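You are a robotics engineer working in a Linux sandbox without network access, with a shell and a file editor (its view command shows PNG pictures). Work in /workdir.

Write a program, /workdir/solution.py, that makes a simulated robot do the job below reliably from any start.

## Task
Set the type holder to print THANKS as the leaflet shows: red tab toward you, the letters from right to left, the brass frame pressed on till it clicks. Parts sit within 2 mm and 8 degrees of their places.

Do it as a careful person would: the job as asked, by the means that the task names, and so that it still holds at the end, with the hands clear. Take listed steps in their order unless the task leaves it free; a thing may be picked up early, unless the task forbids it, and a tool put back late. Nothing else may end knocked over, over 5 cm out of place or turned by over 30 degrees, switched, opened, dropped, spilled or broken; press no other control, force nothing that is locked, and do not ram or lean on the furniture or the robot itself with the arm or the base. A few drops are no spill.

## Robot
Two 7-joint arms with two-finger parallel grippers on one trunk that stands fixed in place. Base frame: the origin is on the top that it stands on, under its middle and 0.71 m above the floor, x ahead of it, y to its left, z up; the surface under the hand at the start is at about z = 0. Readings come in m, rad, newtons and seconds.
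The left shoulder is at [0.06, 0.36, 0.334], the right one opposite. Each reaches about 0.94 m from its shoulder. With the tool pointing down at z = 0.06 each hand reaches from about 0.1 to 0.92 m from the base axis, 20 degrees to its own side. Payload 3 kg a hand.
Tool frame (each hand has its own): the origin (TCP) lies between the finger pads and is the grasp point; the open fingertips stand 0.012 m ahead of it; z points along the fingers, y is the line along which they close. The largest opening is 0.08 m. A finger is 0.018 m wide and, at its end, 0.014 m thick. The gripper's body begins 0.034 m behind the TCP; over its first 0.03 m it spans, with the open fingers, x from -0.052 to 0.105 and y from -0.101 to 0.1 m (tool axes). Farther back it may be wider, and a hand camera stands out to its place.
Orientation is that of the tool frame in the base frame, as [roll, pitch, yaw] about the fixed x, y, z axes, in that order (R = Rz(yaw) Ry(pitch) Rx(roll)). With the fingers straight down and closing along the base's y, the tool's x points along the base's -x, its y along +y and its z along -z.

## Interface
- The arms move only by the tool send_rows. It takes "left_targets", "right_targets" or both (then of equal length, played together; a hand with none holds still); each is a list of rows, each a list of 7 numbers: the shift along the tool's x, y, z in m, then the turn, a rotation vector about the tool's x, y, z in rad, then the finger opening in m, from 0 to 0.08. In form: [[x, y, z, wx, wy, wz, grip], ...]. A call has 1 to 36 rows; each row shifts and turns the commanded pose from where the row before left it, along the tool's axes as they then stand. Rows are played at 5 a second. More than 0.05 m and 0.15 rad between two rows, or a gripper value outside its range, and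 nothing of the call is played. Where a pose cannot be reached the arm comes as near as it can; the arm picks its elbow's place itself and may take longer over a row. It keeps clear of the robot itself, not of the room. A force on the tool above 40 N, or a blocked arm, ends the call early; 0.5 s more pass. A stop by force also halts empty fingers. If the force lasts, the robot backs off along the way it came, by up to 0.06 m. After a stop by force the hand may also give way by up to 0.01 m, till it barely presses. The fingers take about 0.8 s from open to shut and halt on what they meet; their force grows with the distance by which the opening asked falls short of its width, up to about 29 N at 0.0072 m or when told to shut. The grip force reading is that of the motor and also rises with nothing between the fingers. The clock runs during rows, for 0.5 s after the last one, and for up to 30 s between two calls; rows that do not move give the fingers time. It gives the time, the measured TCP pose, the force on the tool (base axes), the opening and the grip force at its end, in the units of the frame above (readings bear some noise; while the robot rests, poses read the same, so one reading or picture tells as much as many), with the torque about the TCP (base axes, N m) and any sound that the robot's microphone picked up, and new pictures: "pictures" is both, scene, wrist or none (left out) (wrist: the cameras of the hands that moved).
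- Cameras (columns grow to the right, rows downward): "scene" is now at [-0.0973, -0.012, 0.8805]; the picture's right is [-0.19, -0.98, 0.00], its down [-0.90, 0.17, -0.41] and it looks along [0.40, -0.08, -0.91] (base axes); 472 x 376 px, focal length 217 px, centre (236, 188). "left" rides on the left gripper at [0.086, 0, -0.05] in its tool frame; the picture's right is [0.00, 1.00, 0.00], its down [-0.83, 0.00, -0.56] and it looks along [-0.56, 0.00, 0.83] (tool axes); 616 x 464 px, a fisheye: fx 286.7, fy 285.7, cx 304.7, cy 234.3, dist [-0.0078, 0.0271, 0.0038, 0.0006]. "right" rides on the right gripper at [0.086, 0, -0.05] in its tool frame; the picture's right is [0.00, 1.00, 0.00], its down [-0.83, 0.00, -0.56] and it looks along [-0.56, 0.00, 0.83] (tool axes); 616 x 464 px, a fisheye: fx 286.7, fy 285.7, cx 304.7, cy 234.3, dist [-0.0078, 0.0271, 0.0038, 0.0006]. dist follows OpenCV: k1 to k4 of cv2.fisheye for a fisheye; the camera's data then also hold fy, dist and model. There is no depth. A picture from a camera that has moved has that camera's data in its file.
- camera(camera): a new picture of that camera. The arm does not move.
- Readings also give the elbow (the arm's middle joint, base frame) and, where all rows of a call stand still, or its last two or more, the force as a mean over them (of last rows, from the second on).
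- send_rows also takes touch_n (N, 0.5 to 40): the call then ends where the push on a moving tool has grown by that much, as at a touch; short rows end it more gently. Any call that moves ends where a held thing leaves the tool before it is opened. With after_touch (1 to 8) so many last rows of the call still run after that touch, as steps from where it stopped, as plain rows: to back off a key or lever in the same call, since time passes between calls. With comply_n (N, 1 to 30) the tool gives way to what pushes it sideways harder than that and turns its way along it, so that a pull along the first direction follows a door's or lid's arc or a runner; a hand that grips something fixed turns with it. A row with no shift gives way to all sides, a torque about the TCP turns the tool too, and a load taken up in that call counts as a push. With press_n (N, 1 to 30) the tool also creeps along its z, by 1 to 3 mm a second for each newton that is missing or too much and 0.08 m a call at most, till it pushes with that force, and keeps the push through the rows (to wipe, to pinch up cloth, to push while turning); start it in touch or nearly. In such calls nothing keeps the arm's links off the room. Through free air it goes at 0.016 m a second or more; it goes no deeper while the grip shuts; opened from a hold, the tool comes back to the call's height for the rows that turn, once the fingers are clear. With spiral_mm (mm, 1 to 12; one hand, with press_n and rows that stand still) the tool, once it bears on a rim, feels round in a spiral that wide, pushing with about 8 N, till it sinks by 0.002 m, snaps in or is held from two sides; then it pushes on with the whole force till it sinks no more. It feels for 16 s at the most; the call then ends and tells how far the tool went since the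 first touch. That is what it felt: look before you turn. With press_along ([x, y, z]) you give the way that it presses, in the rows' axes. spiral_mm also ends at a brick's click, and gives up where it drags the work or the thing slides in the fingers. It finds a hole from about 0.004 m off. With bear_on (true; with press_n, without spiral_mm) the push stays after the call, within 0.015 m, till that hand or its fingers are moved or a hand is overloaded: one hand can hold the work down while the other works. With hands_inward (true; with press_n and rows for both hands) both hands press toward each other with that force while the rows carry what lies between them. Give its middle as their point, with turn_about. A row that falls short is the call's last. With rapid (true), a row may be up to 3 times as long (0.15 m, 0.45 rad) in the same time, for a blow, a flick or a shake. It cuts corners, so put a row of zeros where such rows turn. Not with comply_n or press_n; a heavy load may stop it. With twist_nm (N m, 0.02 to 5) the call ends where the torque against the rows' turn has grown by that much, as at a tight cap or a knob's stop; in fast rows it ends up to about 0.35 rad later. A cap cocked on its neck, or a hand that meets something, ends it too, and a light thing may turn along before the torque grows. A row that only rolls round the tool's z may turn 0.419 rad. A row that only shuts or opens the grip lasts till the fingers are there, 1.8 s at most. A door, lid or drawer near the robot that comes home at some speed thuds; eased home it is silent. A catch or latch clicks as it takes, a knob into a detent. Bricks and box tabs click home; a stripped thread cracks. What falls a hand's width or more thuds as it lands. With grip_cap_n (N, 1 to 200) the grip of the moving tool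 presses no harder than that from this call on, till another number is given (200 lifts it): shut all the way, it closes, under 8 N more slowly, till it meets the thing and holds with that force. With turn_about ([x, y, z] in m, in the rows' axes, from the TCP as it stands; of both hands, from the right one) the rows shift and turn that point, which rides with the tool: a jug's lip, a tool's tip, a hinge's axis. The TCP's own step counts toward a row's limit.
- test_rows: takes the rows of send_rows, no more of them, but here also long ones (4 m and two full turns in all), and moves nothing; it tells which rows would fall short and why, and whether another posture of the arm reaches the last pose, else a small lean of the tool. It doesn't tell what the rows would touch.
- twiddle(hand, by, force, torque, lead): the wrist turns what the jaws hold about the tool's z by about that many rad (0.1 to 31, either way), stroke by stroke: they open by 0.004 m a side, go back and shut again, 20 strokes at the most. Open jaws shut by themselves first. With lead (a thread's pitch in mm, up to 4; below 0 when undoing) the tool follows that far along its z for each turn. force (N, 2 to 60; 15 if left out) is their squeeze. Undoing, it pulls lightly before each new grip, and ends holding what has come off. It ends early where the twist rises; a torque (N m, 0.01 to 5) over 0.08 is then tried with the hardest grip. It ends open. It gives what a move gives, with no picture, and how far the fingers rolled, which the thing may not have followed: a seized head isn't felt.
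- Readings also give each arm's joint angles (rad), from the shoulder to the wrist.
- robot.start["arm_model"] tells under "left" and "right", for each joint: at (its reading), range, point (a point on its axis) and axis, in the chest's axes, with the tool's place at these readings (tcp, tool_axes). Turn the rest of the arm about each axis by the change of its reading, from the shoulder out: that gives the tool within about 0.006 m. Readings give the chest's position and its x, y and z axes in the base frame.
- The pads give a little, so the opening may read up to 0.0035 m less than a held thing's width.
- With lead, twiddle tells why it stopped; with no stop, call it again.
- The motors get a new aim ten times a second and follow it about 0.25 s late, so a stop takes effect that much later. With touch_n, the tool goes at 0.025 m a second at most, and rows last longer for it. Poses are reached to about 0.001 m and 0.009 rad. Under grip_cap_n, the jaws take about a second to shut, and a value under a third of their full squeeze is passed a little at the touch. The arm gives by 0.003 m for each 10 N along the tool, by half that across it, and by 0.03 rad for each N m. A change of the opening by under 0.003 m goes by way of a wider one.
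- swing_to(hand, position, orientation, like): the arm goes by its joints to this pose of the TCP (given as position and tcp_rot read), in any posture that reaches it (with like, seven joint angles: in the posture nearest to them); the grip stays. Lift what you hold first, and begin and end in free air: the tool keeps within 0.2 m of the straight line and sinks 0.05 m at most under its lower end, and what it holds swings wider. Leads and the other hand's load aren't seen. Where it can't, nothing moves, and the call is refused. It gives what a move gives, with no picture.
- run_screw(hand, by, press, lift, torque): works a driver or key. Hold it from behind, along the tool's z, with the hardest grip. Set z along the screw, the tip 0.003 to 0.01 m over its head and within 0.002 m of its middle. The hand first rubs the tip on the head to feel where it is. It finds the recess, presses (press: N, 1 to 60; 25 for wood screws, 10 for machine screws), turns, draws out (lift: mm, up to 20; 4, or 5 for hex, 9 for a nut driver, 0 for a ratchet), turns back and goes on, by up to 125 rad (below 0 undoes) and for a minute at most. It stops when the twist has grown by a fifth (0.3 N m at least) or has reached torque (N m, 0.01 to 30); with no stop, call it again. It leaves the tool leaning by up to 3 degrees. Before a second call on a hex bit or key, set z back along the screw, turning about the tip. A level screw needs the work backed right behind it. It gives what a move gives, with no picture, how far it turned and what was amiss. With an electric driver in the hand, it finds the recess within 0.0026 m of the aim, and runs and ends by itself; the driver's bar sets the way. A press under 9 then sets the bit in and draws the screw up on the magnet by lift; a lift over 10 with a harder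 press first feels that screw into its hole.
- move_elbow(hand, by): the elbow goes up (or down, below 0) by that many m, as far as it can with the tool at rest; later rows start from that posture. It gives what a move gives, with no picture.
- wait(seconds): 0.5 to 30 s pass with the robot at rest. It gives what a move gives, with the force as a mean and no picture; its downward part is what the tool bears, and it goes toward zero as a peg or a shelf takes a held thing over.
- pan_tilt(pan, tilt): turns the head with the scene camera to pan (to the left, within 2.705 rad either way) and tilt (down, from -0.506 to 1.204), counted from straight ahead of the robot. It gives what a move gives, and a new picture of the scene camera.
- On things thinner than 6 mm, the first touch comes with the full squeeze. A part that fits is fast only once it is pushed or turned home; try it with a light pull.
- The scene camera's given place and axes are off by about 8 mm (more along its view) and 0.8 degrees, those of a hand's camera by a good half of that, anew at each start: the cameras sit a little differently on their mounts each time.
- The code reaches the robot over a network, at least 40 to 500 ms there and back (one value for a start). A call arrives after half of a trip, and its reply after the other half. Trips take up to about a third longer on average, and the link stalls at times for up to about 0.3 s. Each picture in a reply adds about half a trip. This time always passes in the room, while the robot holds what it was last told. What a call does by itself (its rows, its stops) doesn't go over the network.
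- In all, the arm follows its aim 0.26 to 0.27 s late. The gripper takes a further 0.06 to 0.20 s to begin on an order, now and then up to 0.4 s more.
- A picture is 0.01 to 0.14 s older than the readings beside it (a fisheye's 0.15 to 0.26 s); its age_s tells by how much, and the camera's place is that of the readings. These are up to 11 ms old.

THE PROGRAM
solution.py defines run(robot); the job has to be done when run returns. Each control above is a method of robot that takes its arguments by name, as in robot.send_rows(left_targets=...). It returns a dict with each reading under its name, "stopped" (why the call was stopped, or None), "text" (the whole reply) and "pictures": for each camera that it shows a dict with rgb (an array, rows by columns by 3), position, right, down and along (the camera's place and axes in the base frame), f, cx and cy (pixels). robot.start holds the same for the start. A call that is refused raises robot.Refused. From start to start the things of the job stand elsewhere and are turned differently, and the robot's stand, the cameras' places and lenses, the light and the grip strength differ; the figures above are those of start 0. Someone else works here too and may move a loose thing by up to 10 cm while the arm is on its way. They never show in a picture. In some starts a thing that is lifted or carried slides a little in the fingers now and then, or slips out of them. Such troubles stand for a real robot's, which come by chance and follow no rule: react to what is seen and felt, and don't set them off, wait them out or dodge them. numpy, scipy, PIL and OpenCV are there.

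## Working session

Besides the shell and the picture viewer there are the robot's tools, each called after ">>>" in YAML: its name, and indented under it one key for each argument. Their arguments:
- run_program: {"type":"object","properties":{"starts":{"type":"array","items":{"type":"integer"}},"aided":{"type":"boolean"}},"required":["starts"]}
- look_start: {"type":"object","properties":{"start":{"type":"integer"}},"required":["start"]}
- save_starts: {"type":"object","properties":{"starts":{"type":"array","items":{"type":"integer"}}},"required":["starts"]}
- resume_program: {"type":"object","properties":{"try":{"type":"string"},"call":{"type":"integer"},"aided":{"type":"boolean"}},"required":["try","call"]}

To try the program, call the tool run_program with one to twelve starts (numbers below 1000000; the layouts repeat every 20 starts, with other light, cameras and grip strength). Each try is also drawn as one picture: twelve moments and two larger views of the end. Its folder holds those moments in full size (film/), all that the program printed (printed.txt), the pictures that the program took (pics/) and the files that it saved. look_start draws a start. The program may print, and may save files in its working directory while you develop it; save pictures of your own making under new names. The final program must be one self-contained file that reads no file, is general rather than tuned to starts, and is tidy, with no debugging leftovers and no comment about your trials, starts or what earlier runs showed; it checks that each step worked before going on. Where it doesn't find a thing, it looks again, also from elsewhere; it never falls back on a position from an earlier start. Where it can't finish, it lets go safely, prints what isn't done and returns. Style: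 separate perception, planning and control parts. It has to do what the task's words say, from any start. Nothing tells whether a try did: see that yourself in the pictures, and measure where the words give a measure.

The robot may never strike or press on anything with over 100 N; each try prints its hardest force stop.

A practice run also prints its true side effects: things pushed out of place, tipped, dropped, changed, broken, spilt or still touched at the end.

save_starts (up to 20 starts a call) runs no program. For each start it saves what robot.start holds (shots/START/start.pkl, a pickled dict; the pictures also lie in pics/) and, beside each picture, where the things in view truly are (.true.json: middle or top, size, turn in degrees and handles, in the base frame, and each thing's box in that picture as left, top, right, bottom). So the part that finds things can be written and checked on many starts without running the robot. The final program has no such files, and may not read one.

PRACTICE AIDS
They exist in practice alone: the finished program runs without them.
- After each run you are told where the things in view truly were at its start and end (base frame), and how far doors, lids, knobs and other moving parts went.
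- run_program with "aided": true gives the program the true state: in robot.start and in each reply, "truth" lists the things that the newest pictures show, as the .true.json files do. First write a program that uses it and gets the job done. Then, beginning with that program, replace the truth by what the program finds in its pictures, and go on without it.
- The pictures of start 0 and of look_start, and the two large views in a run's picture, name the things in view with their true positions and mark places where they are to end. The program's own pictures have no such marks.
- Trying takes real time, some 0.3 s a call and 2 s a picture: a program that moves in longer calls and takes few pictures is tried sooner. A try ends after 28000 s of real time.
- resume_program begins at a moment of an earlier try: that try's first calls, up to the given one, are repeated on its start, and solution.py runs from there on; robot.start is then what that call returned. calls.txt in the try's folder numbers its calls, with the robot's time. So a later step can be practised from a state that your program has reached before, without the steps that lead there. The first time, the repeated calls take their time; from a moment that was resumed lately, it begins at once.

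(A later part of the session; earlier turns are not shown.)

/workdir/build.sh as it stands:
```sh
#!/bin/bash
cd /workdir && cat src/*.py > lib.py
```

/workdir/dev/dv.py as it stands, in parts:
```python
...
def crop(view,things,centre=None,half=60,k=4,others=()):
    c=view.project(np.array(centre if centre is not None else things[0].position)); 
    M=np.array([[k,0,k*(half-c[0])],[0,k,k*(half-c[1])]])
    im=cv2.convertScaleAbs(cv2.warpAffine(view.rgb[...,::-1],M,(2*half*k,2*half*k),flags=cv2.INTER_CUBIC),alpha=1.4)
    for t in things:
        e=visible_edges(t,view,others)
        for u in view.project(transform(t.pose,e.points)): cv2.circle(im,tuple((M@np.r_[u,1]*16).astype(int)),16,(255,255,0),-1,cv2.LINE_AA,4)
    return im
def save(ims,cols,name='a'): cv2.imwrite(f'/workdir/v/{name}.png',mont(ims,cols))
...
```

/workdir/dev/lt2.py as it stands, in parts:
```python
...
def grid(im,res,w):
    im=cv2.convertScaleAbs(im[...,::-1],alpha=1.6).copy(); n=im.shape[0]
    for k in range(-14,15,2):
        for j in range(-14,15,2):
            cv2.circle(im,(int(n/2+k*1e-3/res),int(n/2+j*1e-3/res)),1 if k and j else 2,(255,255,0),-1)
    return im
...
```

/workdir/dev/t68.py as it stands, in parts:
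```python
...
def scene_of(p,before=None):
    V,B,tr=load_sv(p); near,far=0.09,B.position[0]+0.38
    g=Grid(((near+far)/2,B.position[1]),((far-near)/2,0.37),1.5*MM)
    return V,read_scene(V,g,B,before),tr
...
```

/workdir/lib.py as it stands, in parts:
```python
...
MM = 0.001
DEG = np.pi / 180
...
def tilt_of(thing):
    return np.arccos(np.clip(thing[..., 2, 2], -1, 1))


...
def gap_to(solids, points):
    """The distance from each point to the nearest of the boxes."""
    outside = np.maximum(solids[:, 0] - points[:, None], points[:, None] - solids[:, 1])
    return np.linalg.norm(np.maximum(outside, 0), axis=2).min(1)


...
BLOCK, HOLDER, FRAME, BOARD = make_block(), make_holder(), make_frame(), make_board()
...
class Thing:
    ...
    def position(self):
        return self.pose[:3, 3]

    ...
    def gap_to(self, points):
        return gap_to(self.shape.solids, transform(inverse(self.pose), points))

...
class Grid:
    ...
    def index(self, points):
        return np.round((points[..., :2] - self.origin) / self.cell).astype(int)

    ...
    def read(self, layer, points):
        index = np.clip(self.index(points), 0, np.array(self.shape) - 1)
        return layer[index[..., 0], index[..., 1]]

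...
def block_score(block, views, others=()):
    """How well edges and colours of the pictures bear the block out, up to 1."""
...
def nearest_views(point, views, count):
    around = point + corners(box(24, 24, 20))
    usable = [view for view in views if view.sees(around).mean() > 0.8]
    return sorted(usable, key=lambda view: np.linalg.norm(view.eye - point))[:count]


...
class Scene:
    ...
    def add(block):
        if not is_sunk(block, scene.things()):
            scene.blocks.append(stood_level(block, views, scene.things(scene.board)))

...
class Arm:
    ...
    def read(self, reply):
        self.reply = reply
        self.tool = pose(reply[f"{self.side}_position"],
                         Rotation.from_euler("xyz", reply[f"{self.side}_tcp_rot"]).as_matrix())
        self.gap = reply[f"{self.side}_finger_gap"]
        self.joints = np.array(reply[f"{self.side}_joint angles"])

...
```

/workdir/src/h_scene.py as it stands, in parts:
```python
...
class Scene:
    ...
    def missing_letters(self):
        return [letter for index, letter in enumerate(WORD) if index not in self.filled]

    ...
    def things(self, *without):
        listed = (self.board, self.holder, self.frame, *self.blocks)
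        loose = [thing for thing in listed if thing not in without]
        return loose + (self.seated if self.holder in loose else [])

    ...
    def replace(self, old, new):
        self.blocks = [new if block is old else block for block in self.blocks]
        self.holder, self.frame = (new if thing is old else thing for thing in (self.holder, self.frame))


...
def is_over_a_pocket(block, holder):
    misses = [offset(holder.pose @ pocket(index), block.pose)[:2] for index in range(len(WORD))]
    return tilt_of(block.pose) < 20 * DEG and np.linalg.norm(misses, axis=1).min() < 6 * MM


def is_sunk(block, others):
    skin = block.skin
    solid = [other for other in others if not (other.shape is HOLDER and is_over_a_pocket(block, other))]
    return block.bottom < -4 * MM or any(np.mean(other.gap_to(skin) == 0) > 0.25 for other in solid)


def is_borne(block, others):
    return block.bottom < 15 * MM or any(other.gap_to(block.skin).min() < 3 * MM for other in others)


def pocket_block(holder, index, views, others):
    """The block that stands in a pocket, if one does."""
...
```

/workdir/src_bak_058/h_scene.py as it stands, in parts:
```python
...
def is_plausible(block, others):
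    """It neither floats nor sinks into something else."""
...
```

```bash
cd /workdir/dev && for r in 058_start16 058_start19 058_start9 050_start1 050_start4 050_start6 050_start7; do echo -n "$r "; grep SCENE ../runs/$r/log.txt | sed -n 2p | cut -c1-190; done; cat > t76.py <<'E'
from t68 import *
fb=lib.find_block
def fb2(seed,views,others,*a):
    s,b=fb(seed,views,others,*a)
    if b: print('seed',(seed*1e3).round(),'score %.2f'%s,'bs %.2f'%block_score(b,nearest_views(b.position,views,6),others),b.letter,(b.position*1e3).round(),'t%.0f'%(tilt_of(b.pose)/DEG),'bottom %.0f'%(b.bottom*1e3),'nviews',len(nearest_views(b.position,views,6)))
    return s,b
lib.find_block=fb2
V,sc,tr=scene_of('/workdir/runs/050_start7/sv2.pkl'); print([(b.letter,(b.position*1e3).round().tolist()) for b in sc.blocks]); print({n:t['centre'] for n,t in tr.items() if 'block' in n or 'leaf' in n})
b=[b for b in sc.blocks if b.position[0]>.55][0]; print('clutter there',sc.grid.read(sc.clutter,b.position))
W=nearest_views(b.position,V,6); save([crop(v,[b],half=50,k=3) for v in W],3)
E
OMP_NUM_THREADS=1 timeout 300 python t76.py
```

```text
058_start16 [325 614s] SCENE filled {0, 1, 2, 3, 4, 5} holder [236.8, -52.0, 34.0] -89.8 frame [234.1, -49.3, 49.0] t9 E@316,-21,24t0 L@381,-78,24t0
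058_start19 [256 422s] SCENE filled {0, 1, 2, 3, 4, 5} holder [292.0, 0.7, 34.0] -88.5 frame [247.9, -1.6, 37.3] t25 E@372,33,24t0 L@436,-25,24t0
058_start9 [324 576s] SCENE filled {0, 1, 2, 3, 4, 5} holder [311.7, -2.8, 33.9] -86.7 frame [311.6, -2.9, 38.1] t1 E@390,32,24t0 L@456,-25,24t0
050_start1 [370 653s] SCENE filled {0, 1, 2, 3, 4, 5} holder [237.4, -62.7, 34.0] -92.8 frame [205.1, -61.5, 42.2] t47 E@320,-37,24t0 L@380,-100,24t0
050_start4 [289 514s] SCENE filled {0, 1, 2, 3, 4, 5} holder [252.7, -46.0, 34.0] -91.1 frame [199.6, -43.8, 30.0] t8 E@334,-17,24t0 L@396,-77,24t0
050_start6 [318 590s] SCENE filled {0, 1, 2, 3, 4, 5} holder [246.7, 12.7, 34.0] -90.1 frame [249.8, 10.5, 36.8] t1 E@333,40,24t0 L@393,-20,24t0
050_start7 [110 248s] SCENE filled {0} holder [249.9, 59.9, 34.0] -90.0 frame [172.8, 59.8, 26.5] t0 None@453,47,10t89 None@223,-98,13t102 E@330,90,24t0 H@509,-91,12t0 L@393,30,24t0 S@472,-13,12t0 N@40
seed [446.  49.  13.] score 0.70 bs 0.78 None [453.  47.  10.] t89 bottom 0 nviews 6
seed [227. -92.  17.] score 0.75 bs 0.84 None [223. -98.  13.] t102 bottom 0 nviews 6
seed [329.  85.  30.] score 0.86 bs 0.86 E [330.  90.  24.] t0 bottom 12 nviews 6
seed [505. -87.  17.] score 0.68 bs 0.75 H [509. -91.  12.] t0 bottom 0 nviews 6
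seed [388.  27.  29.] score 0.91 bs 0.91 L [393.  30.  25.] t1 bottom 12 nviews 6
seed [467. -11.  17.] score 0.57 bs 0.57 S [472. -13.  12.] t0 bottom 0 nviews 6
seed [404.  88.  29.] score 0.88 bs 0.88 N [407.  90.  24.] t1 bottom 12 nviews 6
seed [571. 315.  52.] score 0.57 bs 0.63 None [560. 329.  39.] t112 bottom 21 nviews 3
seed [565. 276.  41.] score 0.39 bs 0.57 None [563. 275.  39.] t7 bottom 25 nviews 3
seed [566. 186.  40.] score 0.59 bs 0.68 S [573. 194.  39.] t41 bottom 20 nviews 3
seed [568. 165.  41.] score 0.40 bs 0.42 K [575. 165.  39.] t40 bottom 22 nviews 3
seed [176.  57.  50.] score 0.45 bs 0.50 None [185.  51.  25.] t92 bottom 9 nviews 6
seed [262. -23.  28.] score 0.42 bs 0.40 None [263. -12.   9.] t157 bottom -10 nviews 6
seed [263. -23.  28.] score 0.44 bs 0.42 None [263. -12.   9.] t157 bottom -10 nviews 6
seed [178. 147.  17.] score 0.51 bs 0.53 None [186. 136.  13.] t165 bottom -4 nviews 6
[(None, [453.0, 47.0, 10.0]), (None, [223.0, -98.0, 13.0]), ('E', [330.0, 90.0, 24.0]), ('H', [509.0, -91.0, 12.0]), ('L', [393.0, 30.0, 24.0]), ('S', [472.0, -13.0, 12.0]), ('N', [407.0, 90.0, 24.0]), ('S', [573.0, 194.0, 39.0])]
{'letter t block': [0.25, 0.002, 0.036], 'letter h block': [0.509, -0.091, 0.014], 'letter a block': [0.222, -0.1, 0.012], 'letter n block': [0.407, 0.09, 0.026], 'letter k block': [0.455, 0.047, 0.01], 'letter s block': [0.472, -0.013, 0.014], 'stamp leaflet': [0.637, 0.229, 0.133], 'letter e block': [0.33, 0.09, 0.026], 'letter l block': [0.393, 0.03, 0.026]}
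clutter there 0.06100003
```

View /workdir/v/a.png

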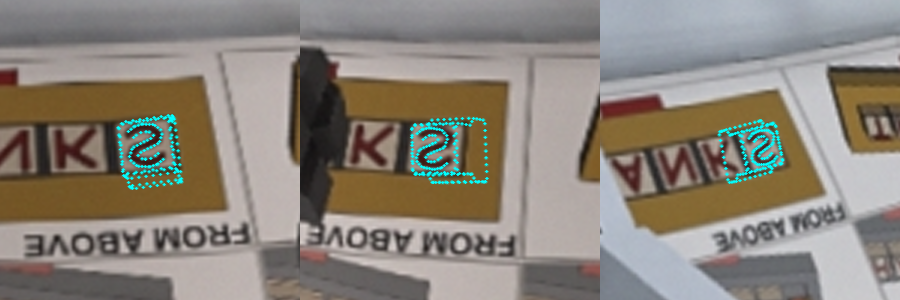

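```bash
cd /workdir; ls; ls src; wc -l src/*; grep -n "is_clear\|is_borne\|is_sunk\|is_plausible" -r src
```

```text
build.sh
data
dev
final_044.py
final_057.py
last.sh
lg.sh
lib.py
mk.sh
mkdrop.sh
mkresume.sh
mkstress.sh
mont.py
pics
runs
shots
solution.py
src
src_bak_027
src_bak_043
src_bak_044
src_bak_052
src_bak_056
src_bak_058
start0
tab.py
v
a_geometry.py
b_models.py
c_views.py
d_fitting.py
e_search.py
f_stereo.py
g_blocks.py
h_scene.py
hh_tracking.py
i_reach.py
j_planning.py
k_control.py
l_handling.py
m_survey.py
n_job.py
   130 src/a_geometry.py
   194 src/b_models.py
   177 src/c_views.py
   125 src/d_fitting.py
   178 src/e_search.py
    48 src/f_stereo.py
   111 src/g_blocks.py
   244 src/h_scene.py
    50 src/hh_tracking.py
    85 src/i_reach.py
   460 src/j_planning.py
   146 src/k_control.py
   205 src/l_handling.py
    72 src/m_survey.py
   140 src/n_job.py
  2365 total
src/h_scene.py:138:def is_sunk(block, others):
src/h_scene.py:144:def is_borne(block, others):
src/h_scene.py:204:        if not is_sunk(block, scene.things()):
src/h_scene.py:207:    def is_clear(block):
src/h_scene.py:208:        if block.letter and is_borne(block, scene.things()):
src/h_scene.py:216:            if score > 0.28 and is_clear(block):
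src/h_scene.py:221:        if len(scene.word_blocks()) < len(scene.missing_letters()) and is_borne(block, scene.things()):
```

```bash
cd /workdir; cat src/h_scene.py; cat dev/t76.py; cat dev/t70.py; diff -r src_bak_056 src
```

```text
# =============================================================================
# Perception: the whole scene
# =============================================================================
LEAFLET_WIDTH, LEAFLET_HEIGHT, LEAFLET_MARGIN = 0.445, 0.28, 0.013
LEAST_CLUTTER = 10 * MM
LEAST_LARGE_SCORE = 0.38
PRESSED_ON, LOOSELY_ON = 2 * MM, 6 * MM


class Trouble(Exception):
    """A step did not go as planned; the scene has to be looked at afresh."""


@dataclass
class Scene:
    """What stands where. A thing that a hand holds is listed where it was taken from."""

    grid: Grid
    clutter: np.ndarray
    board: Thing
    holder: Thing
    frame: Thing
    blocks: list = field(default_factory=list)
    filled: set = field(default_factory=set)
    frame_is_pressed: bool = False

    @property
    def seated(self):
        return [Thing(BLOCK, self.holder.pose @ pocket(index), WORD[index]) for index in self.filled]

    def missing_letters(self):
        return [letter for index, letter in enumerate(WORD) if index not in self.filled]

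    def word_blocks(self):
        """The loose blocks that are needed or, being unread, may be."""
        missing = self.missing_letters()
        return [block for block in self.blocks if missing and block.letter in (None, *missing)]

    def things(self, *without):
        listed = (self.board, self.holder, self.frame, *self.blocks)
        loose = [thing for thing in listed if thing not in without]
        return loose + (self.seated if self.holder in loose else [])

    def near(self, thing, *without):
        """The other things that may hide a part of it."""
        return [other for other in self.things(thing, self.board, *without)
                if other.gap_to(thing.position[None])[0] < 0.12]

    def replace(self, old, new):
        self.blocks = [new if block is old else block for block in self.blocks]
        self.holder, self.frame = (new if thing is old else thing for thing in (self.holder, self.frame))


def seat_error(thing, seat, half_turn):
    """The largest distance of a corner from where it is when the thing is seated."""
    turns = (0, np.pi) if half_turn else (0,)
    here = transform(thing.pose, thing.shape.corners)
    return min(np.linalg.norm(transform(seat @ turn(z=angle), thing.shape.corners) - here, axis=1).max()
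               for angle in turns)


def is_seated(block, holder, index):
    return (block.letter == WORD[index] and
            seat_error(block, holder.pose @ pocket(index), block.letter in HALF_TURN_LETTERS) < 3.5 * MM)


def frame_is_on(frame, holder, play):
    """The frame lies round the letters, no corner more than play above its seat."""
    seat = holder.pose @ FRAME_SEAT
    heights = transform(inverse(seat) @ frame.pose, FRAME.corners)[:, 2] - FRAME.corners[:, 2]
    return seat_error(frame, seat, True) < play + 3 * MM and heights.max() < play


def levelled(thing):
    """The thing without a tilt that is only noise."""
    if tilt_of(thing.pose) > 2 * DEG:
        return thing
    return thing.at(pose(thing.position) @ turn(z=yaw_of(thing.pose)))


def stood_level(block, views, others):
    """A block that is seen nearly upright, set level on the table or the board if that fits."""
    floor = BOARD_HEIGHT * (block.position[2] > POCKET_DEPTH + BOARD_HEIGHT / 2)
    level = block.at(pose([*block.position[:2], floor + POCKET_DEPTH]) @ turn(z=yaw_of(block.pose)))
    if tilt_of(block.pose) > 10 * DEG or distance(level.pose, block.pose) > 3 * MM:
        return block
    views = nearest_views(block.position, views, 6)
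    level = fit(level, views, RESTING, others, (3, 2, 2))
    return level if agreement(level, views, others) > 0.8 * agreement(block, views, others) else block


def leaflet_heights(points, grid, board):
    """The heights of the leaning leaflet, from the plane that most high points lie on."""
    heights = np.zeros(grid.shape, np.float32)
    points = points[(points[:, 2] > 20 * MM) & (board.gap_to(points * (1, 1, 0)) > 30 * MM)]
    best = np.zeros(0, bool)
    for picks in np.random.default_rng(0).integers(len(points) or 1, size=(300 * (len(points) > 0), 3)):
        normal = unit(np.cross(*(points[picks[1:]] - points[picks[0]])))
        if 0.1 < abs(normal[2]) < 0.8:
            best = max(best, np.abs((points - points[picks[0]]) @ normal) < 2.5 * MM, key=np.sum)
    if best.sum() < 600:
        return heights
    middle = points[best].mean(0)
    normal = np.linalg.svd(points[best] - middle, full_matrices=False)[2][2]
    along = unit(np.cross(normal, UP))
    along *= np.sign((middle - board.position) @ along)
    printed = points[best & (points[:, 2] > min(45 * MM, middle[2]))]
    near_end = np.percentile((printed - middle) @ along, 0.7) - LEAFLET_MARGIN
    cells = grid.cells() - middle
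    beside = (cells @ along > near_end) & (cells @ along < near_end + LEAFLET_WIDTH)
    return np.clip(5 * MM - cells @ normal / normal[2], 0, LEAFLET_HEIGHT).astype(np.float32) * beside


def unexplained(points, things):
    """Whether each point lies apart from all of the things."""
    apart = np.ones(len(points), bool)
    for thing in things:
        apart &= thing.gap_to(points) > 4.5 * MM
    return apart


def clutter_heights(points, grid):
    """A height map from stray edge points; what stands high is taken to widen downward."""
    company = cKDTree(points).query_ball_point(points, 5 * MM, return_length=True)
    points = points[company >= np.where(points[:, 2] > 20 * MM, 22, 8)]
    heights = grid.highest(np.c_[points[:, :2], np.maximum(points[:, 2] + MM, LEAST_CLUTTER)])
    cone = np.where(heights > 40 * MM, heights, 0)
    for _ in range(int(0.05 / grid.cell)):
        cone = np.maximum(cone, grid.grown(cone, grid.cell) - 2.2 * grid.cell)
    return np.maximum(heights, cone)


def is_over_a_pocket(block, holder):
    misses = [offset(holder.pose @ pocket(index), block.pose)[:2] for index in range(len(WORD))]
    return tilt_of(block.pose) < 20 * DEG and np.linalg.norm(misses, axis=1).min() < 6 * MM


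def is_sunk(block, others):
    skin = block.skin
    solid = [other for other in others if not (other.shape is HOLDER and is_over_a_pocket(block, other))]
    return block.bottom < -4 * MM or any(np.mean(other.gap_to(skin) == 0) > 0.25 for other in solid)


def is_borne(block, others):
    return block.bottom < 15 * MM or any(other.gap_to(block.skin).min() < 3 * MM for other in others)


def pocket_block(holder, index, views, others):
    """The block that stands in a pocket, if one does."""
    guess = Thing(BLOCK, holder.pose @ pocket(index))
    views = nearest_views(transform(guess.pose, LETTER_LEVEL * UP), views, 4)
    readings = [read_letter(guess.at(guess.pose @ shift(x * MM, y * MM)), views, others)
                for x, y in itertools.product((0, -1.2, 1.2), repeat=2)]
    block, _ = max(readings, key=lambda reading: reading[1] or 0)
    if block.letter is None:
        return None
    return fit(block, views, spread(2, 3, 3, 3), others, (3, 2, 2))


def find_stamp(views, grid, leaflet, brassy_points, before):
    """The holder and the frame; the pictures of them on the leaflet do not count."""
    coarse = Grid(grid.cells().mean((0, 1)), np.array(grid.shape) * grid.cell / 2, 3 * MM)

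    def guesses(shape):
        found = colour_guesses(shape, views, coarse, 6)
        return [guess for guess in found if not grid.read(leaflet, guess[:3, 3])][:2]

    score, frame = find_large(FRAME, guesses(FRAME), views)
    if score < 0.7:
        leaning = find_large(FRAME, leaning_guesses(brassy_points, views), views)
        score, frame = max((score, frame), leaning, key=lambda pair: pair[0])
    if score < LEAST_LARGE_SCORE:
        raise Trouble("the frame is not to be seen")
    last_seen, letters = ([before.holder.pose], before.seated) if before else ([], [])
    if letters and frame_is_on(frame, before.holder, LOOSELY_ON):
        return before.holder, frame
    score, holder = find_large(HOLDER, guesses(HOLDER) + last_seen, views, [frame, *letters])
    if score < LEAST_LARGE_SCORE:
        raise Trouble("the holder is not to be seen")
    # Only the tab tells the holder's ends apart, and the frame may hide it.
    if letters and holder.pose[:3, 0] @ before.holder.pose[:3, 0] < 0:
        holder = holder.at(holder.pose @ turn(z=np.pi))
    return levelled(holder), frame


def filled_pockets(scene, views, before):
    """The pockets that hold their letters; one that the frame covers is taken to be as before."""
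    filled, covered = set(), frame_leans_on_holder(scene)
    for index in range(len(WORD)):
        block = pocket_block(scene.holder, index, views, scene.things(scene.board))
        if block and is_seated(block, scene.holder, index) or covered and before and index in before.filled:
            filled.add(index)
    return filled


def frame_leans_on_holder(scene):
    high_points = scene.frame.skin[scene.frame.skin[:, 2] > scene.holder.position[2]]
    return len(high_points) > 0 and scene.holder.gap_to(high_points).min() < 18 * MM


def add_blocks(scene, seeds, views):
    """List the blocks that are found at the seeds; the doubtful ones too while letters are lacking."""
    def add(block):
        if not is_sunk(block, scene.things()):
            scene.blocks.append(stood_level(block, views, scene.things(scene.board)))

    def is_clear(block):
        if block.letter and is_borne(block, scene.things()):
            return True
        return block_score(block, nearest_views(block.position, views, 6), scene.things(scene.board)) > 0.64

    doubtful = []
    for seed in seeds[scene.board.gap_to(seeds) < 0.22]:
        if all(block.gap_to(seed[None])[0] > 6 * MM for block in scene.blocks):
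            score, block = find_block(seed, views, scene.things(scene.board))
            if score > 0.28 and is_clear(block):
                add(block)
            elif score > 0.28:
                doubtful.append((score, block))
    for _, block in sorted(doubtful, key=lambda pair: -pair[0]):
        if len(scene.word_blocks()) < len(scene.missing_letters()) and is_borne(block, scene.things()):
            add(block)


def read_scene(views, grid, board, before=None):
    """Everything on the table, from views all over it."""
    points, cues = edge_points(views, grid, np.r_[-6:54:2, 54:130:3] * MM)
    leaflet = leaflet_heights(points, grid, board)
    stray = grid.read(grid.grown(leaflet, 6 * MM), points) == 0
    holder, frame = find_stamp(views, grid, leaflet, points[stray & (cues[:, BRASS] > 0.3)], before)
    scene = Scene(grid, None, board, holder, frame)
    scene.filled = filled_pockets(scene, views, before)

    stray &= unexplained(points, scene.things())
    taken = np.maximum(leaflet, grid.highest(np.vstack([thing.skin for thing in scene.things()])))
    add_blocks(scene, block_seeds(points[stray], cues[stray], views, grid, taken)[:16], views)
    # The like edges of the pockets, and those of the frame, match each other and show as points in the air.
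    over_holder = holder.gap_to(points * (1, 1, 0) + holder.position[2] * UP) < MM
    stray &= ~over_holder & (frame.gap_to(points) > 10 * MM)
    points = points[stray & unexplained(points, scene.blocks) & (points[:, 2] > -3 * MM)]
    scene.clutter = np.maximum(leaflet, clutter_heights(points, grid))
    return scene


from t68 import *
fb=lib.find_block
def fb2(seed,views,others,*a):
    s,b=fb(seed,views,others,*a)
    if b: print('seed',(seed*1e3).round(),'score %.2f'%s,'bs %.2f'%block_score(b,nearest_views(b.position,views,6),others),b.letter,(b.position*1e3).round(),'t%.0f'%(tilt_of(b.pose)/DEG),'bottom %.0f'%(b.bottom*1e3),'nviews',len(nearest_views(b.position,views,6)))
    return s,b
lib.find_block=fb2
V,sc,tr=scene_of('/workdir/runs/050_start7/sv2.pkl'); print([(b.letter,(b.position*1e3).round().tolist()) for b in sc.blocks]); print({n:t['centre'] for n,t in tr.items() if 'block' in n or 'leaf' in n})
b=[b for b in sc.blocks if b.position[0]>.55][0]; print('clutter there',sc.grid.read(sc.clutter,b.position))
W=nearest_views(b.position,V,6); save([crop(v,[b],half=50,k=3) for v in W],3)
from t68 import *
fb=lib.find_block
def fb2(seed,views,others,*a):
    s,b=fb(seed,views,others,*a)
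    if b: print('seed',(seed*1e3).round(),'score %.2f'%s,'bs %.2f'%block_score(b,nearest_views(b.position,views,6),others),b.letter,(b.position*1e3).round(),'t%.0f'%(tilt_of(b.pose)/DEG),'bottom %.0f'%(b.bottom*1e3))
    return s,b
lib.find_block=fb2
for k in (4,5):
    V,sc,tr=scene_of(f'/workdir/runs/058_start11/sv{k}.pkl'); print([(b.letter,(b.position*1e3).round().tolist()) for b in sc.blocks])
W=nearest_views(np.array([.4,.042,.03]),V,6); save([crop(v,[],[.4,.042,.03],50,4) for v in W],3)
diff -r src_bak_056/h_scene.py src/h_scene.py
138,139c138
< def is_plausible(block, others):
<     """It neither floats nor sinks into something else."""
---
> def is_sunk(block, others):
142,144c141,145
<     sunk = any(np.mean(other.gap_to(skin) == 0) > 0.25 for other in solid)
<     borne = block.bottom < 15 * MM or any(other.gap_to(skin).min() < 3 * MM for other in others)
<     return borne and not sunk and block.bottom > -4 * MM
---
>     return block.bottom < -4 * MM or any(np.mean(other.gap_to(skin) == 0) > 0.25 for other in solid)
> 
> 
> def is_borne(block, others):
>     return block.bottom < 15 * MM or any(other.gap_to(block.skin).min() < 3 * MM for other in others)
203c204
<         if is_plausible(block, scene.things()):
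---
>         if not is_sunk(block, scene.things()):
205a207,211
>     def is_clear(block):
>         if block.letter and is_borne(block, scene.things()):
>             return True
>         return block_score(block, nearest_views(block.position, views, 6), scene.things(scene.board)) > 0.64
> 
210c216
<             if score > 0.42:
---
>             if score > 0.28 and is_clear(block):
215c221
<         if len(scene.word_blocks()) < len(scene.missing_letters()):
---
>         if len(scene.word_blocks()) < len(scene.missing_letters()) and is_borne(block, scene.things()):
diff -r src_bak_056/hh_tracking.py src/hh_tracking.py
9c9,11
<     return (block_score if thing.shape is BLOCK else agreement)(thing, [view], others)
---
>     """How well the view bears the thing out; a block has to show its letter or else its wood."""
>     shows_letter = thing.letter and read_letter(thing, [view], others)[0].letter == thing.letter
>     return (block_score if thing.shape is BLOCK and not shows_letter else agreement)(thing, [view], others)
32c34
<     """How a thing lies between the fingers, in the tool's frame; it may have slid down or turned."""
---
>     """How a thing lies between the fingers, in the tool's frame; it may have slid or turned."""
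34,35c36,37
<     play = np.r_[np.array([0.5, 0.4, 2.5]) * MM, np.array([0.3, 5, 0.3]) * DEG]
<     prior = block_diag(level_axes.T, level_axes.T) / play[:, None]
---
>     # A slide toward the camera or away from it hardly shows, so it has to fit clearly better.
>     slides = [(0, 0.5, 0)] + [(aside, 2.5, 0.05 + 0.002 * abs(aside)) for aside in range(-12, 13, 3)]
37,40c39,44
<     for drop, angle in itertools.product((0, 3, 6), (0, -8, 8)):
<         guess = held.at(raised(view.tool @ turn(y=angle * DEG) @ held.pose, -drop * MM))
<         guess = fit(guess, [view], prior, reaches=(6, 4, 3, 2))
<         found.append((agreement(guess, [view]) - 0.004 * drop - 0.002 * abs(angle), guess))
---
>     for (aside, aside_play, doubt), drop, angle in itertools.product(slides, (0, 3, 6), (0, -8, 8)):
>         play = np.r_[np.array([aside_play, 0.4, 2.5]) * MM, np.array([0.3, 5, 0.3]) * DEG]
>         prior = block_diag(level_axes.T, level_axes.T) / play[:, None]
>         slid = pose(level_axes @ (aside, 0, -drop) * MM) @ view.tool @ turn(y=angle * DEG) @ held.pose
>         guess = fit(held.at(slid), [view], prior, reaches=(6, 4, 3, 2))
>         found.append((agreement(guess, [view]) - doubt - 0.004 * drop - 0.002 * abs(angle), guess))
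diff -r src_bak_056/n_job.py src/n_job.py
17,18c17
<         self.looked_at, self.troubled_at = [], []
<         self.steps = 0
---
>         self.looked_at, self.steps = [], 0
97,103d95
<     def drop_ghosts(self):
<         """Forget an unread block that is one too many and could not be found or gripped before."""
<         for block in self.scene.word_blocks():
<             surplus = len(self.scene.word_blocks()) > len(self.scene.missing_letters())
<             if surplus and not block.letter and is_at(block, self.troubled_at):
<                 self.scene.blocks.remove(block)
< 
104a97
>         """Shun the tool pose at which things went wrong."""
106,109c99,100
<         if mover:
<             self.troubled_at.append(mover.thing.position)
<             if mover.trying is not None or mover.is_holding:
<                 mover.arm.reach.refused.append(mover.plan.leave if mover.trying is None else mover.trying)
---
>         if mover and (mover.trying is not None or mover.is_holding):
>             mover.arm.reach.refused.append(mover.plan.leave if mover.trying is None else mover.trying)
114d104
<         self.drop_ghosts()
```

```bash
cd /workdir; python - <<'E'
import re
p='src/h_scene.py'
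s=open(p).read()
a=s.index('def is_sunk(block, others):'); b=s.index('def pocket_block(')
s=s[:a]+'''def is_plausible(block, others):
    """It neither floats nor sinks into something else."""
    skin = block.skin
    solid = [other for other in others if not (other.shape is HOLDER and is_over_a_pocket(block, other))]
    sunk = any(np.mean(other.gap_to(skin) == 0) > 0.25 for other in solid)
    borne = block.bottom < 15 * MM or any(other.gap_to(skin).min() < 3 * MM for other in others)
    return borne and not sunk and block.bottom > -4 * MM


'''+s[b:]
s=s.replace('''        if not is_sunk(block, scene.things()):
''','''        if is_plausible(block, scene.things()):
''')
s=s.replace('''        if block.letter and is_borne(block, scene.things()):
            return True
        return block_score(block, nearest_views(block.position, views, 6), scene.things(scene.board)) > 0.64
''','''        near = nearest_views(block.position, views, 6)
        return block.letter or block_score(block, near, scene.things(scene.board)) > 0.64
''')
s=s.replace(''' < len(scene.missing_letters()) and is_borne(block, scene.things()):''',''' < len(scene.missing_letters()):''')
open(p,'w').write(s)
E
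./build.sh; diff src_bak_056/h_scene.py src/h_scene.py; cat src/g_blocks.py | sed -n 60,111p; cat dev/t68.py; cat dev/t75.py; nproc
```

```text
205a206,209
>     def is_clear(block):
>         near = nearest_views(block.position, views, 6)
>         return block.letter or block_score(block, near, scene.things(scene.board)) > 0.64
> 
210c214
<             if score > 0.42:
---
>             if score > 0.28 and is_clear(block):
    return block_score(block, views, others) * factor, block


def nearest_views(point, views, count):
    around = point + corners(box(24, 24, 20))
    usable = [view for view in views if view.sees(around).mean() > 0.8]
    return sorted(usable, key=lambda view: np.linalg.norm(view.eye - point))[:count]


def find_block(near, views, others=(), span=12 * MM):
    """(score, block) for the block that best explains the pictures near a point."""
    views = nearest_views(near, views, 6)
    best = (0, None)
    if len(views) < 2:
        return best
    lifts = np.arange(-12, 12.1, 2.5) * MM
    for turns, count, enough in ((UPRIGHT_TURNS, 1, 0.6), (RESTING_TURNS, 5, 0.6), (OTHER_TURNS, 4, 0)):
        tried = []
        for _, guess in sweep(BLOCK, turns, near, views, span, lifts):
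            if len(tried) < count and all(turn_between(guess, other) > 25 * DEG for other in tried):
                tried.append(guess)
        for guess in tried:
            closer = [small @ guess.pose for small in SMALL_TURNS]
            guess = sweep(BLOCK, closer, guess.position, views, 3 * MM, lifts[3:-3])[0][1]
            best = max(best, refine_block(guess, views, others), key=lambda pair: pair[0])
        if best[0] > enough and (turns is not UPRIGHT_TURNS or best[1].letter):
            break
    return best


def turn_between(first, second):
    """The angle between two things that look the same after a half turn."""
    return min(np.linalg.norm(offset(first.pose, second.pose @ turn(z=half))[3:]) for half in (0, np.pi))


def block_seeds(points, cues, views, grid, taken):
    """Places that may hold a block, likeliest first: raised warm edges, or wood off the board.

    taken holds the heights of what is known already.
    """
    warm = (cues[:, RED] + cues[:, WOOD] > 0.35) & (points[:, 2] > 15 * MM) & (points[:, 2] < 70 * MM)
    top = grid.highest(points[warm])
    wood = (mean_cues(views, grid, 12 * MM)[..., WOOD] > 0.7) & (grid.grown(taken, 4 * MM) == 0)
    raised, heights, wood = (cv2.GaussianBlur(layer.astype(np.float32), (0, 0), 7 * MM / grid.cell)
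                             for layer in (top > 0, top, wood))
    strength = raised + 0.5 * wood
    peaks = (strength == ndimage.maximum_filter(strength, int(16 * MM / grid.cell))) & (strength > 0.06)
    level = np.where(raised > 0.03, heights / (raised + 1e-9) - 10 * MM, 0)
    order = sorted(map(tuple, np.argwhere(peaks)), key=lambda peak: -strength[peak])
    return np.reshape([grid.place(peak, max(level[peak], 13 * MM)) for peak in order], (-1, 3))


from dv import *
import multiprocessing as mp
def load_sv(p):
    d=pickle.load(open(p,'rb')); lenses=[]
    for l in d['lens']:
        o=Lens.__new__(Lens); o.__dict__.update(l); lenses.append(o)
    return [View(lenses[k],rgb,tool,gap) for k,rgb,tool,gap in d['views']],Thing(BOARD,d['board']),d['truth']
def scene_of(p,before=None):
    V,B,tr=load_sv(p); near,far=0.09,B.position[0]+0.38
    g=Grid(((near+far)/2,B.position[1]),((far-near)/2,0.37),1.5*MM)
    return V,read_scene(V,g,B,before),tr
def one(p):
    try: V,sc,tr=scene_of(p)
    except Trouble: return []
    T=[np.array(t['centre']) for n,t in tr.items() if 'block' in n]; out=[]
    for b in sc.blocks:
        if b.letter: continue
        others=sc.things(b,sc.board); W=nearest_views(b.position,V,6)
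        out.append((p[14:],min(np.linalg.norm(b.position-t) for t in T)>9*MM,round(block_score(b,W,others),2),round(agreement(b,W,others),2),round(b.bottom*1e3,1),round(tilt_of(b.pose)/DEG),round(min(o.gap_to(b.skin).min() for o in (sc.frame,sc.holder))*1e3,1)))
    return out
if __name__=='__main__':
    O=pickle.load(open('/tmp/t67.pkl','rb')); P=[p for p,B,g in O if g and 'start98/sv1' not in p]+[p for p,B,g in O if not g and '/058_' in p][:20]
    with mp.Pool(2) as pool: R=sum(pool.map(one,P,1),[])
    for r in R:
        if r[1]: print('GHOST',r)
    real=sorted([r for r in R if not r[1]],key=lambda r:r[2]); print(len(real),[r[2] for r in real])
    for r in real[:8]: print(r)
from t71 import *
if __name__=='__main__':
    P=['/workdir/runs/040_start80/sv5.pkl','/workdir/runs/041_start93/sv3.pkl']+sorted(glob.glob('/workdir/runs/034_*/sv.pkl'))+sorted(glob.glob('/workdir/runs/04[01]_*/sv.pkl'))+sorted(glob.glob('/workdir/runs/058_*/sv2.pkl'))+sorted(glob.glob('/workdir/runs/050_*/sv2.pkl'))
    P=list(dict.fromkeys(P))[:56]
    with mp.Pool(2) as pool:
        for r in pool.imap(chk,P):
            if r[1] or r[2]: print(r,flush=True)
    print('done',len(P))
2
```

```bash
cd /workdir/dev; time OMP_NUM_THREADS=1 python t76.py; cd ..; awk 'length>110' lib.py | wc -l; python -m pyflakes lib.py 2>&1 | head; python - <<'E'
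import ast,re,collections
s=open('/workdir/lib.py').read()
t=ast.parse(s)
names=set()
for n in ast.walk(t):
    if isinstance(n,(ast.FunctionDef,ast.ClassDef)): names.add(n.name)
    if isinstance(n,ast.Name) and isinstance(n.ctx,ast.Store): names.add(n.id)
    if isinstance(n,ast.Attribute) and isinstance(n.ctx,ast.Store): names.add(n.attr)
c=collections.Counter(re.findall(r'\w+',s))
print([n for n in names if c[n]<2])
E
```

```text
seed [446.  49.  13.] score 0.70 bs 0.78 None [453.  47.  10.] t89 bottom 0 nviews 6
seed [227. -92.  17.] score 0.75 bs 0.84 None [223. -98.  13.] t102 bottom 0 nviews 6
seed [329.  85.  30.] score 0.86 bs 0.86 E [330.  90.  24.] t0 bottom 12 nviews 6
seed [505. -87.  17.] score 0.68 bs 0.75 H [509. -91.  12.] t0 bottom 0 nviews 6
seed [388.  27.  29.] score 0.91 bs 0.91 L [393.  30.  25.] t1 bottom 12 nviews 6
seed [467. -11.  17.] score 0.57 bs 0.57 S [472. -13.  12.] t0 bottom 0 nviews 6
seed [404.  88.  29.] score 0.88 bs 0.88 N [407.  90.  24.] t1 bottom 12 nviews 6
seed [571. 315.  52.] score 0.57 bs 0.63 None [560. 329.  39.] t112 bottom 21 nviews 3
seed [565. 276.  41.] score 0.39 bs 0.57 None [563. 275.  39.] t7 bottom 25 nviews 3
seed [566. 186.  40.] score 0.59 bs 0.68 S [573. 194.  39.] t41 bottom 20 nviews 3
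seed [568. 165.  41.] score 0.40 bs 0.42 K [575. 165.  39.] t40 bottom 22 nviews 3
seed [176.  57.  50.] score 0.45 bs 0.50 None [185.  51.  25.] t92 bottom 9 nviews 6
seed [262. -23.  28.] score 0.42 bs 0.40 None [263. -12.   9.] t157 bottom -10 nviews 6
seed [263. -23.  28.] score 0.44 bs 0.42 None [263. -12.   9.] t157 bottom -10 nviews 6
seed [178. 147.  17.] score 0.51 bs 0.53 None [186. 136.  13.] t165 bottom -4 nviews 6
[(None, [453.0, 47.0, 10.0]), (None, [223.0, -98.0, 13.0]), ('E', [330.0, 90.0, 24.0]), ('H', [509.0, -91.0, 12.0]), ('L', [393.0, 30.0, 24.0]), ('S', [472.0, -13.0, 12.0]), ('N', [407.0, 90.0, 24.0])]
{'letter t block': [0.25, 0.002, 0.036], 'letter h block': [0.509, -0.091, 0.014], 'letter a block': [0.222, -0.1, 0.012], 'letter n block': [0.407, 0.09, 0.026], 'letter k block': [0.455, 0.047, 0.01], 'letter s block': [0.472, -0.013, 0.014], 'stamp leaflet': [0.637, 0.229, 0.133], 'letter e block': [0.33, 0.09, 0.026], 'letter l block': [0.393, 0.03, 0.026]}
0
python3.13: No module named pyflakes
['__getitem__', '__add__', '__post_init__']
Traceback (most recent call last):
  File "/workdir/dev/t76.py", line 9, in <module>
    b=[b for b in sc.blocks if b.position[0]>.55][0]; print('clutter there',sc.grid.read(sc.clutter,b.position))
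      ~~~~~~~~~~~~~~~~~~~~~~~~~~~~~~~~~~~~~~~~~~~^^^
IndexError: list index out of range

real	0m44.853s
user	0m45.260s
sys	0m0.759s
```

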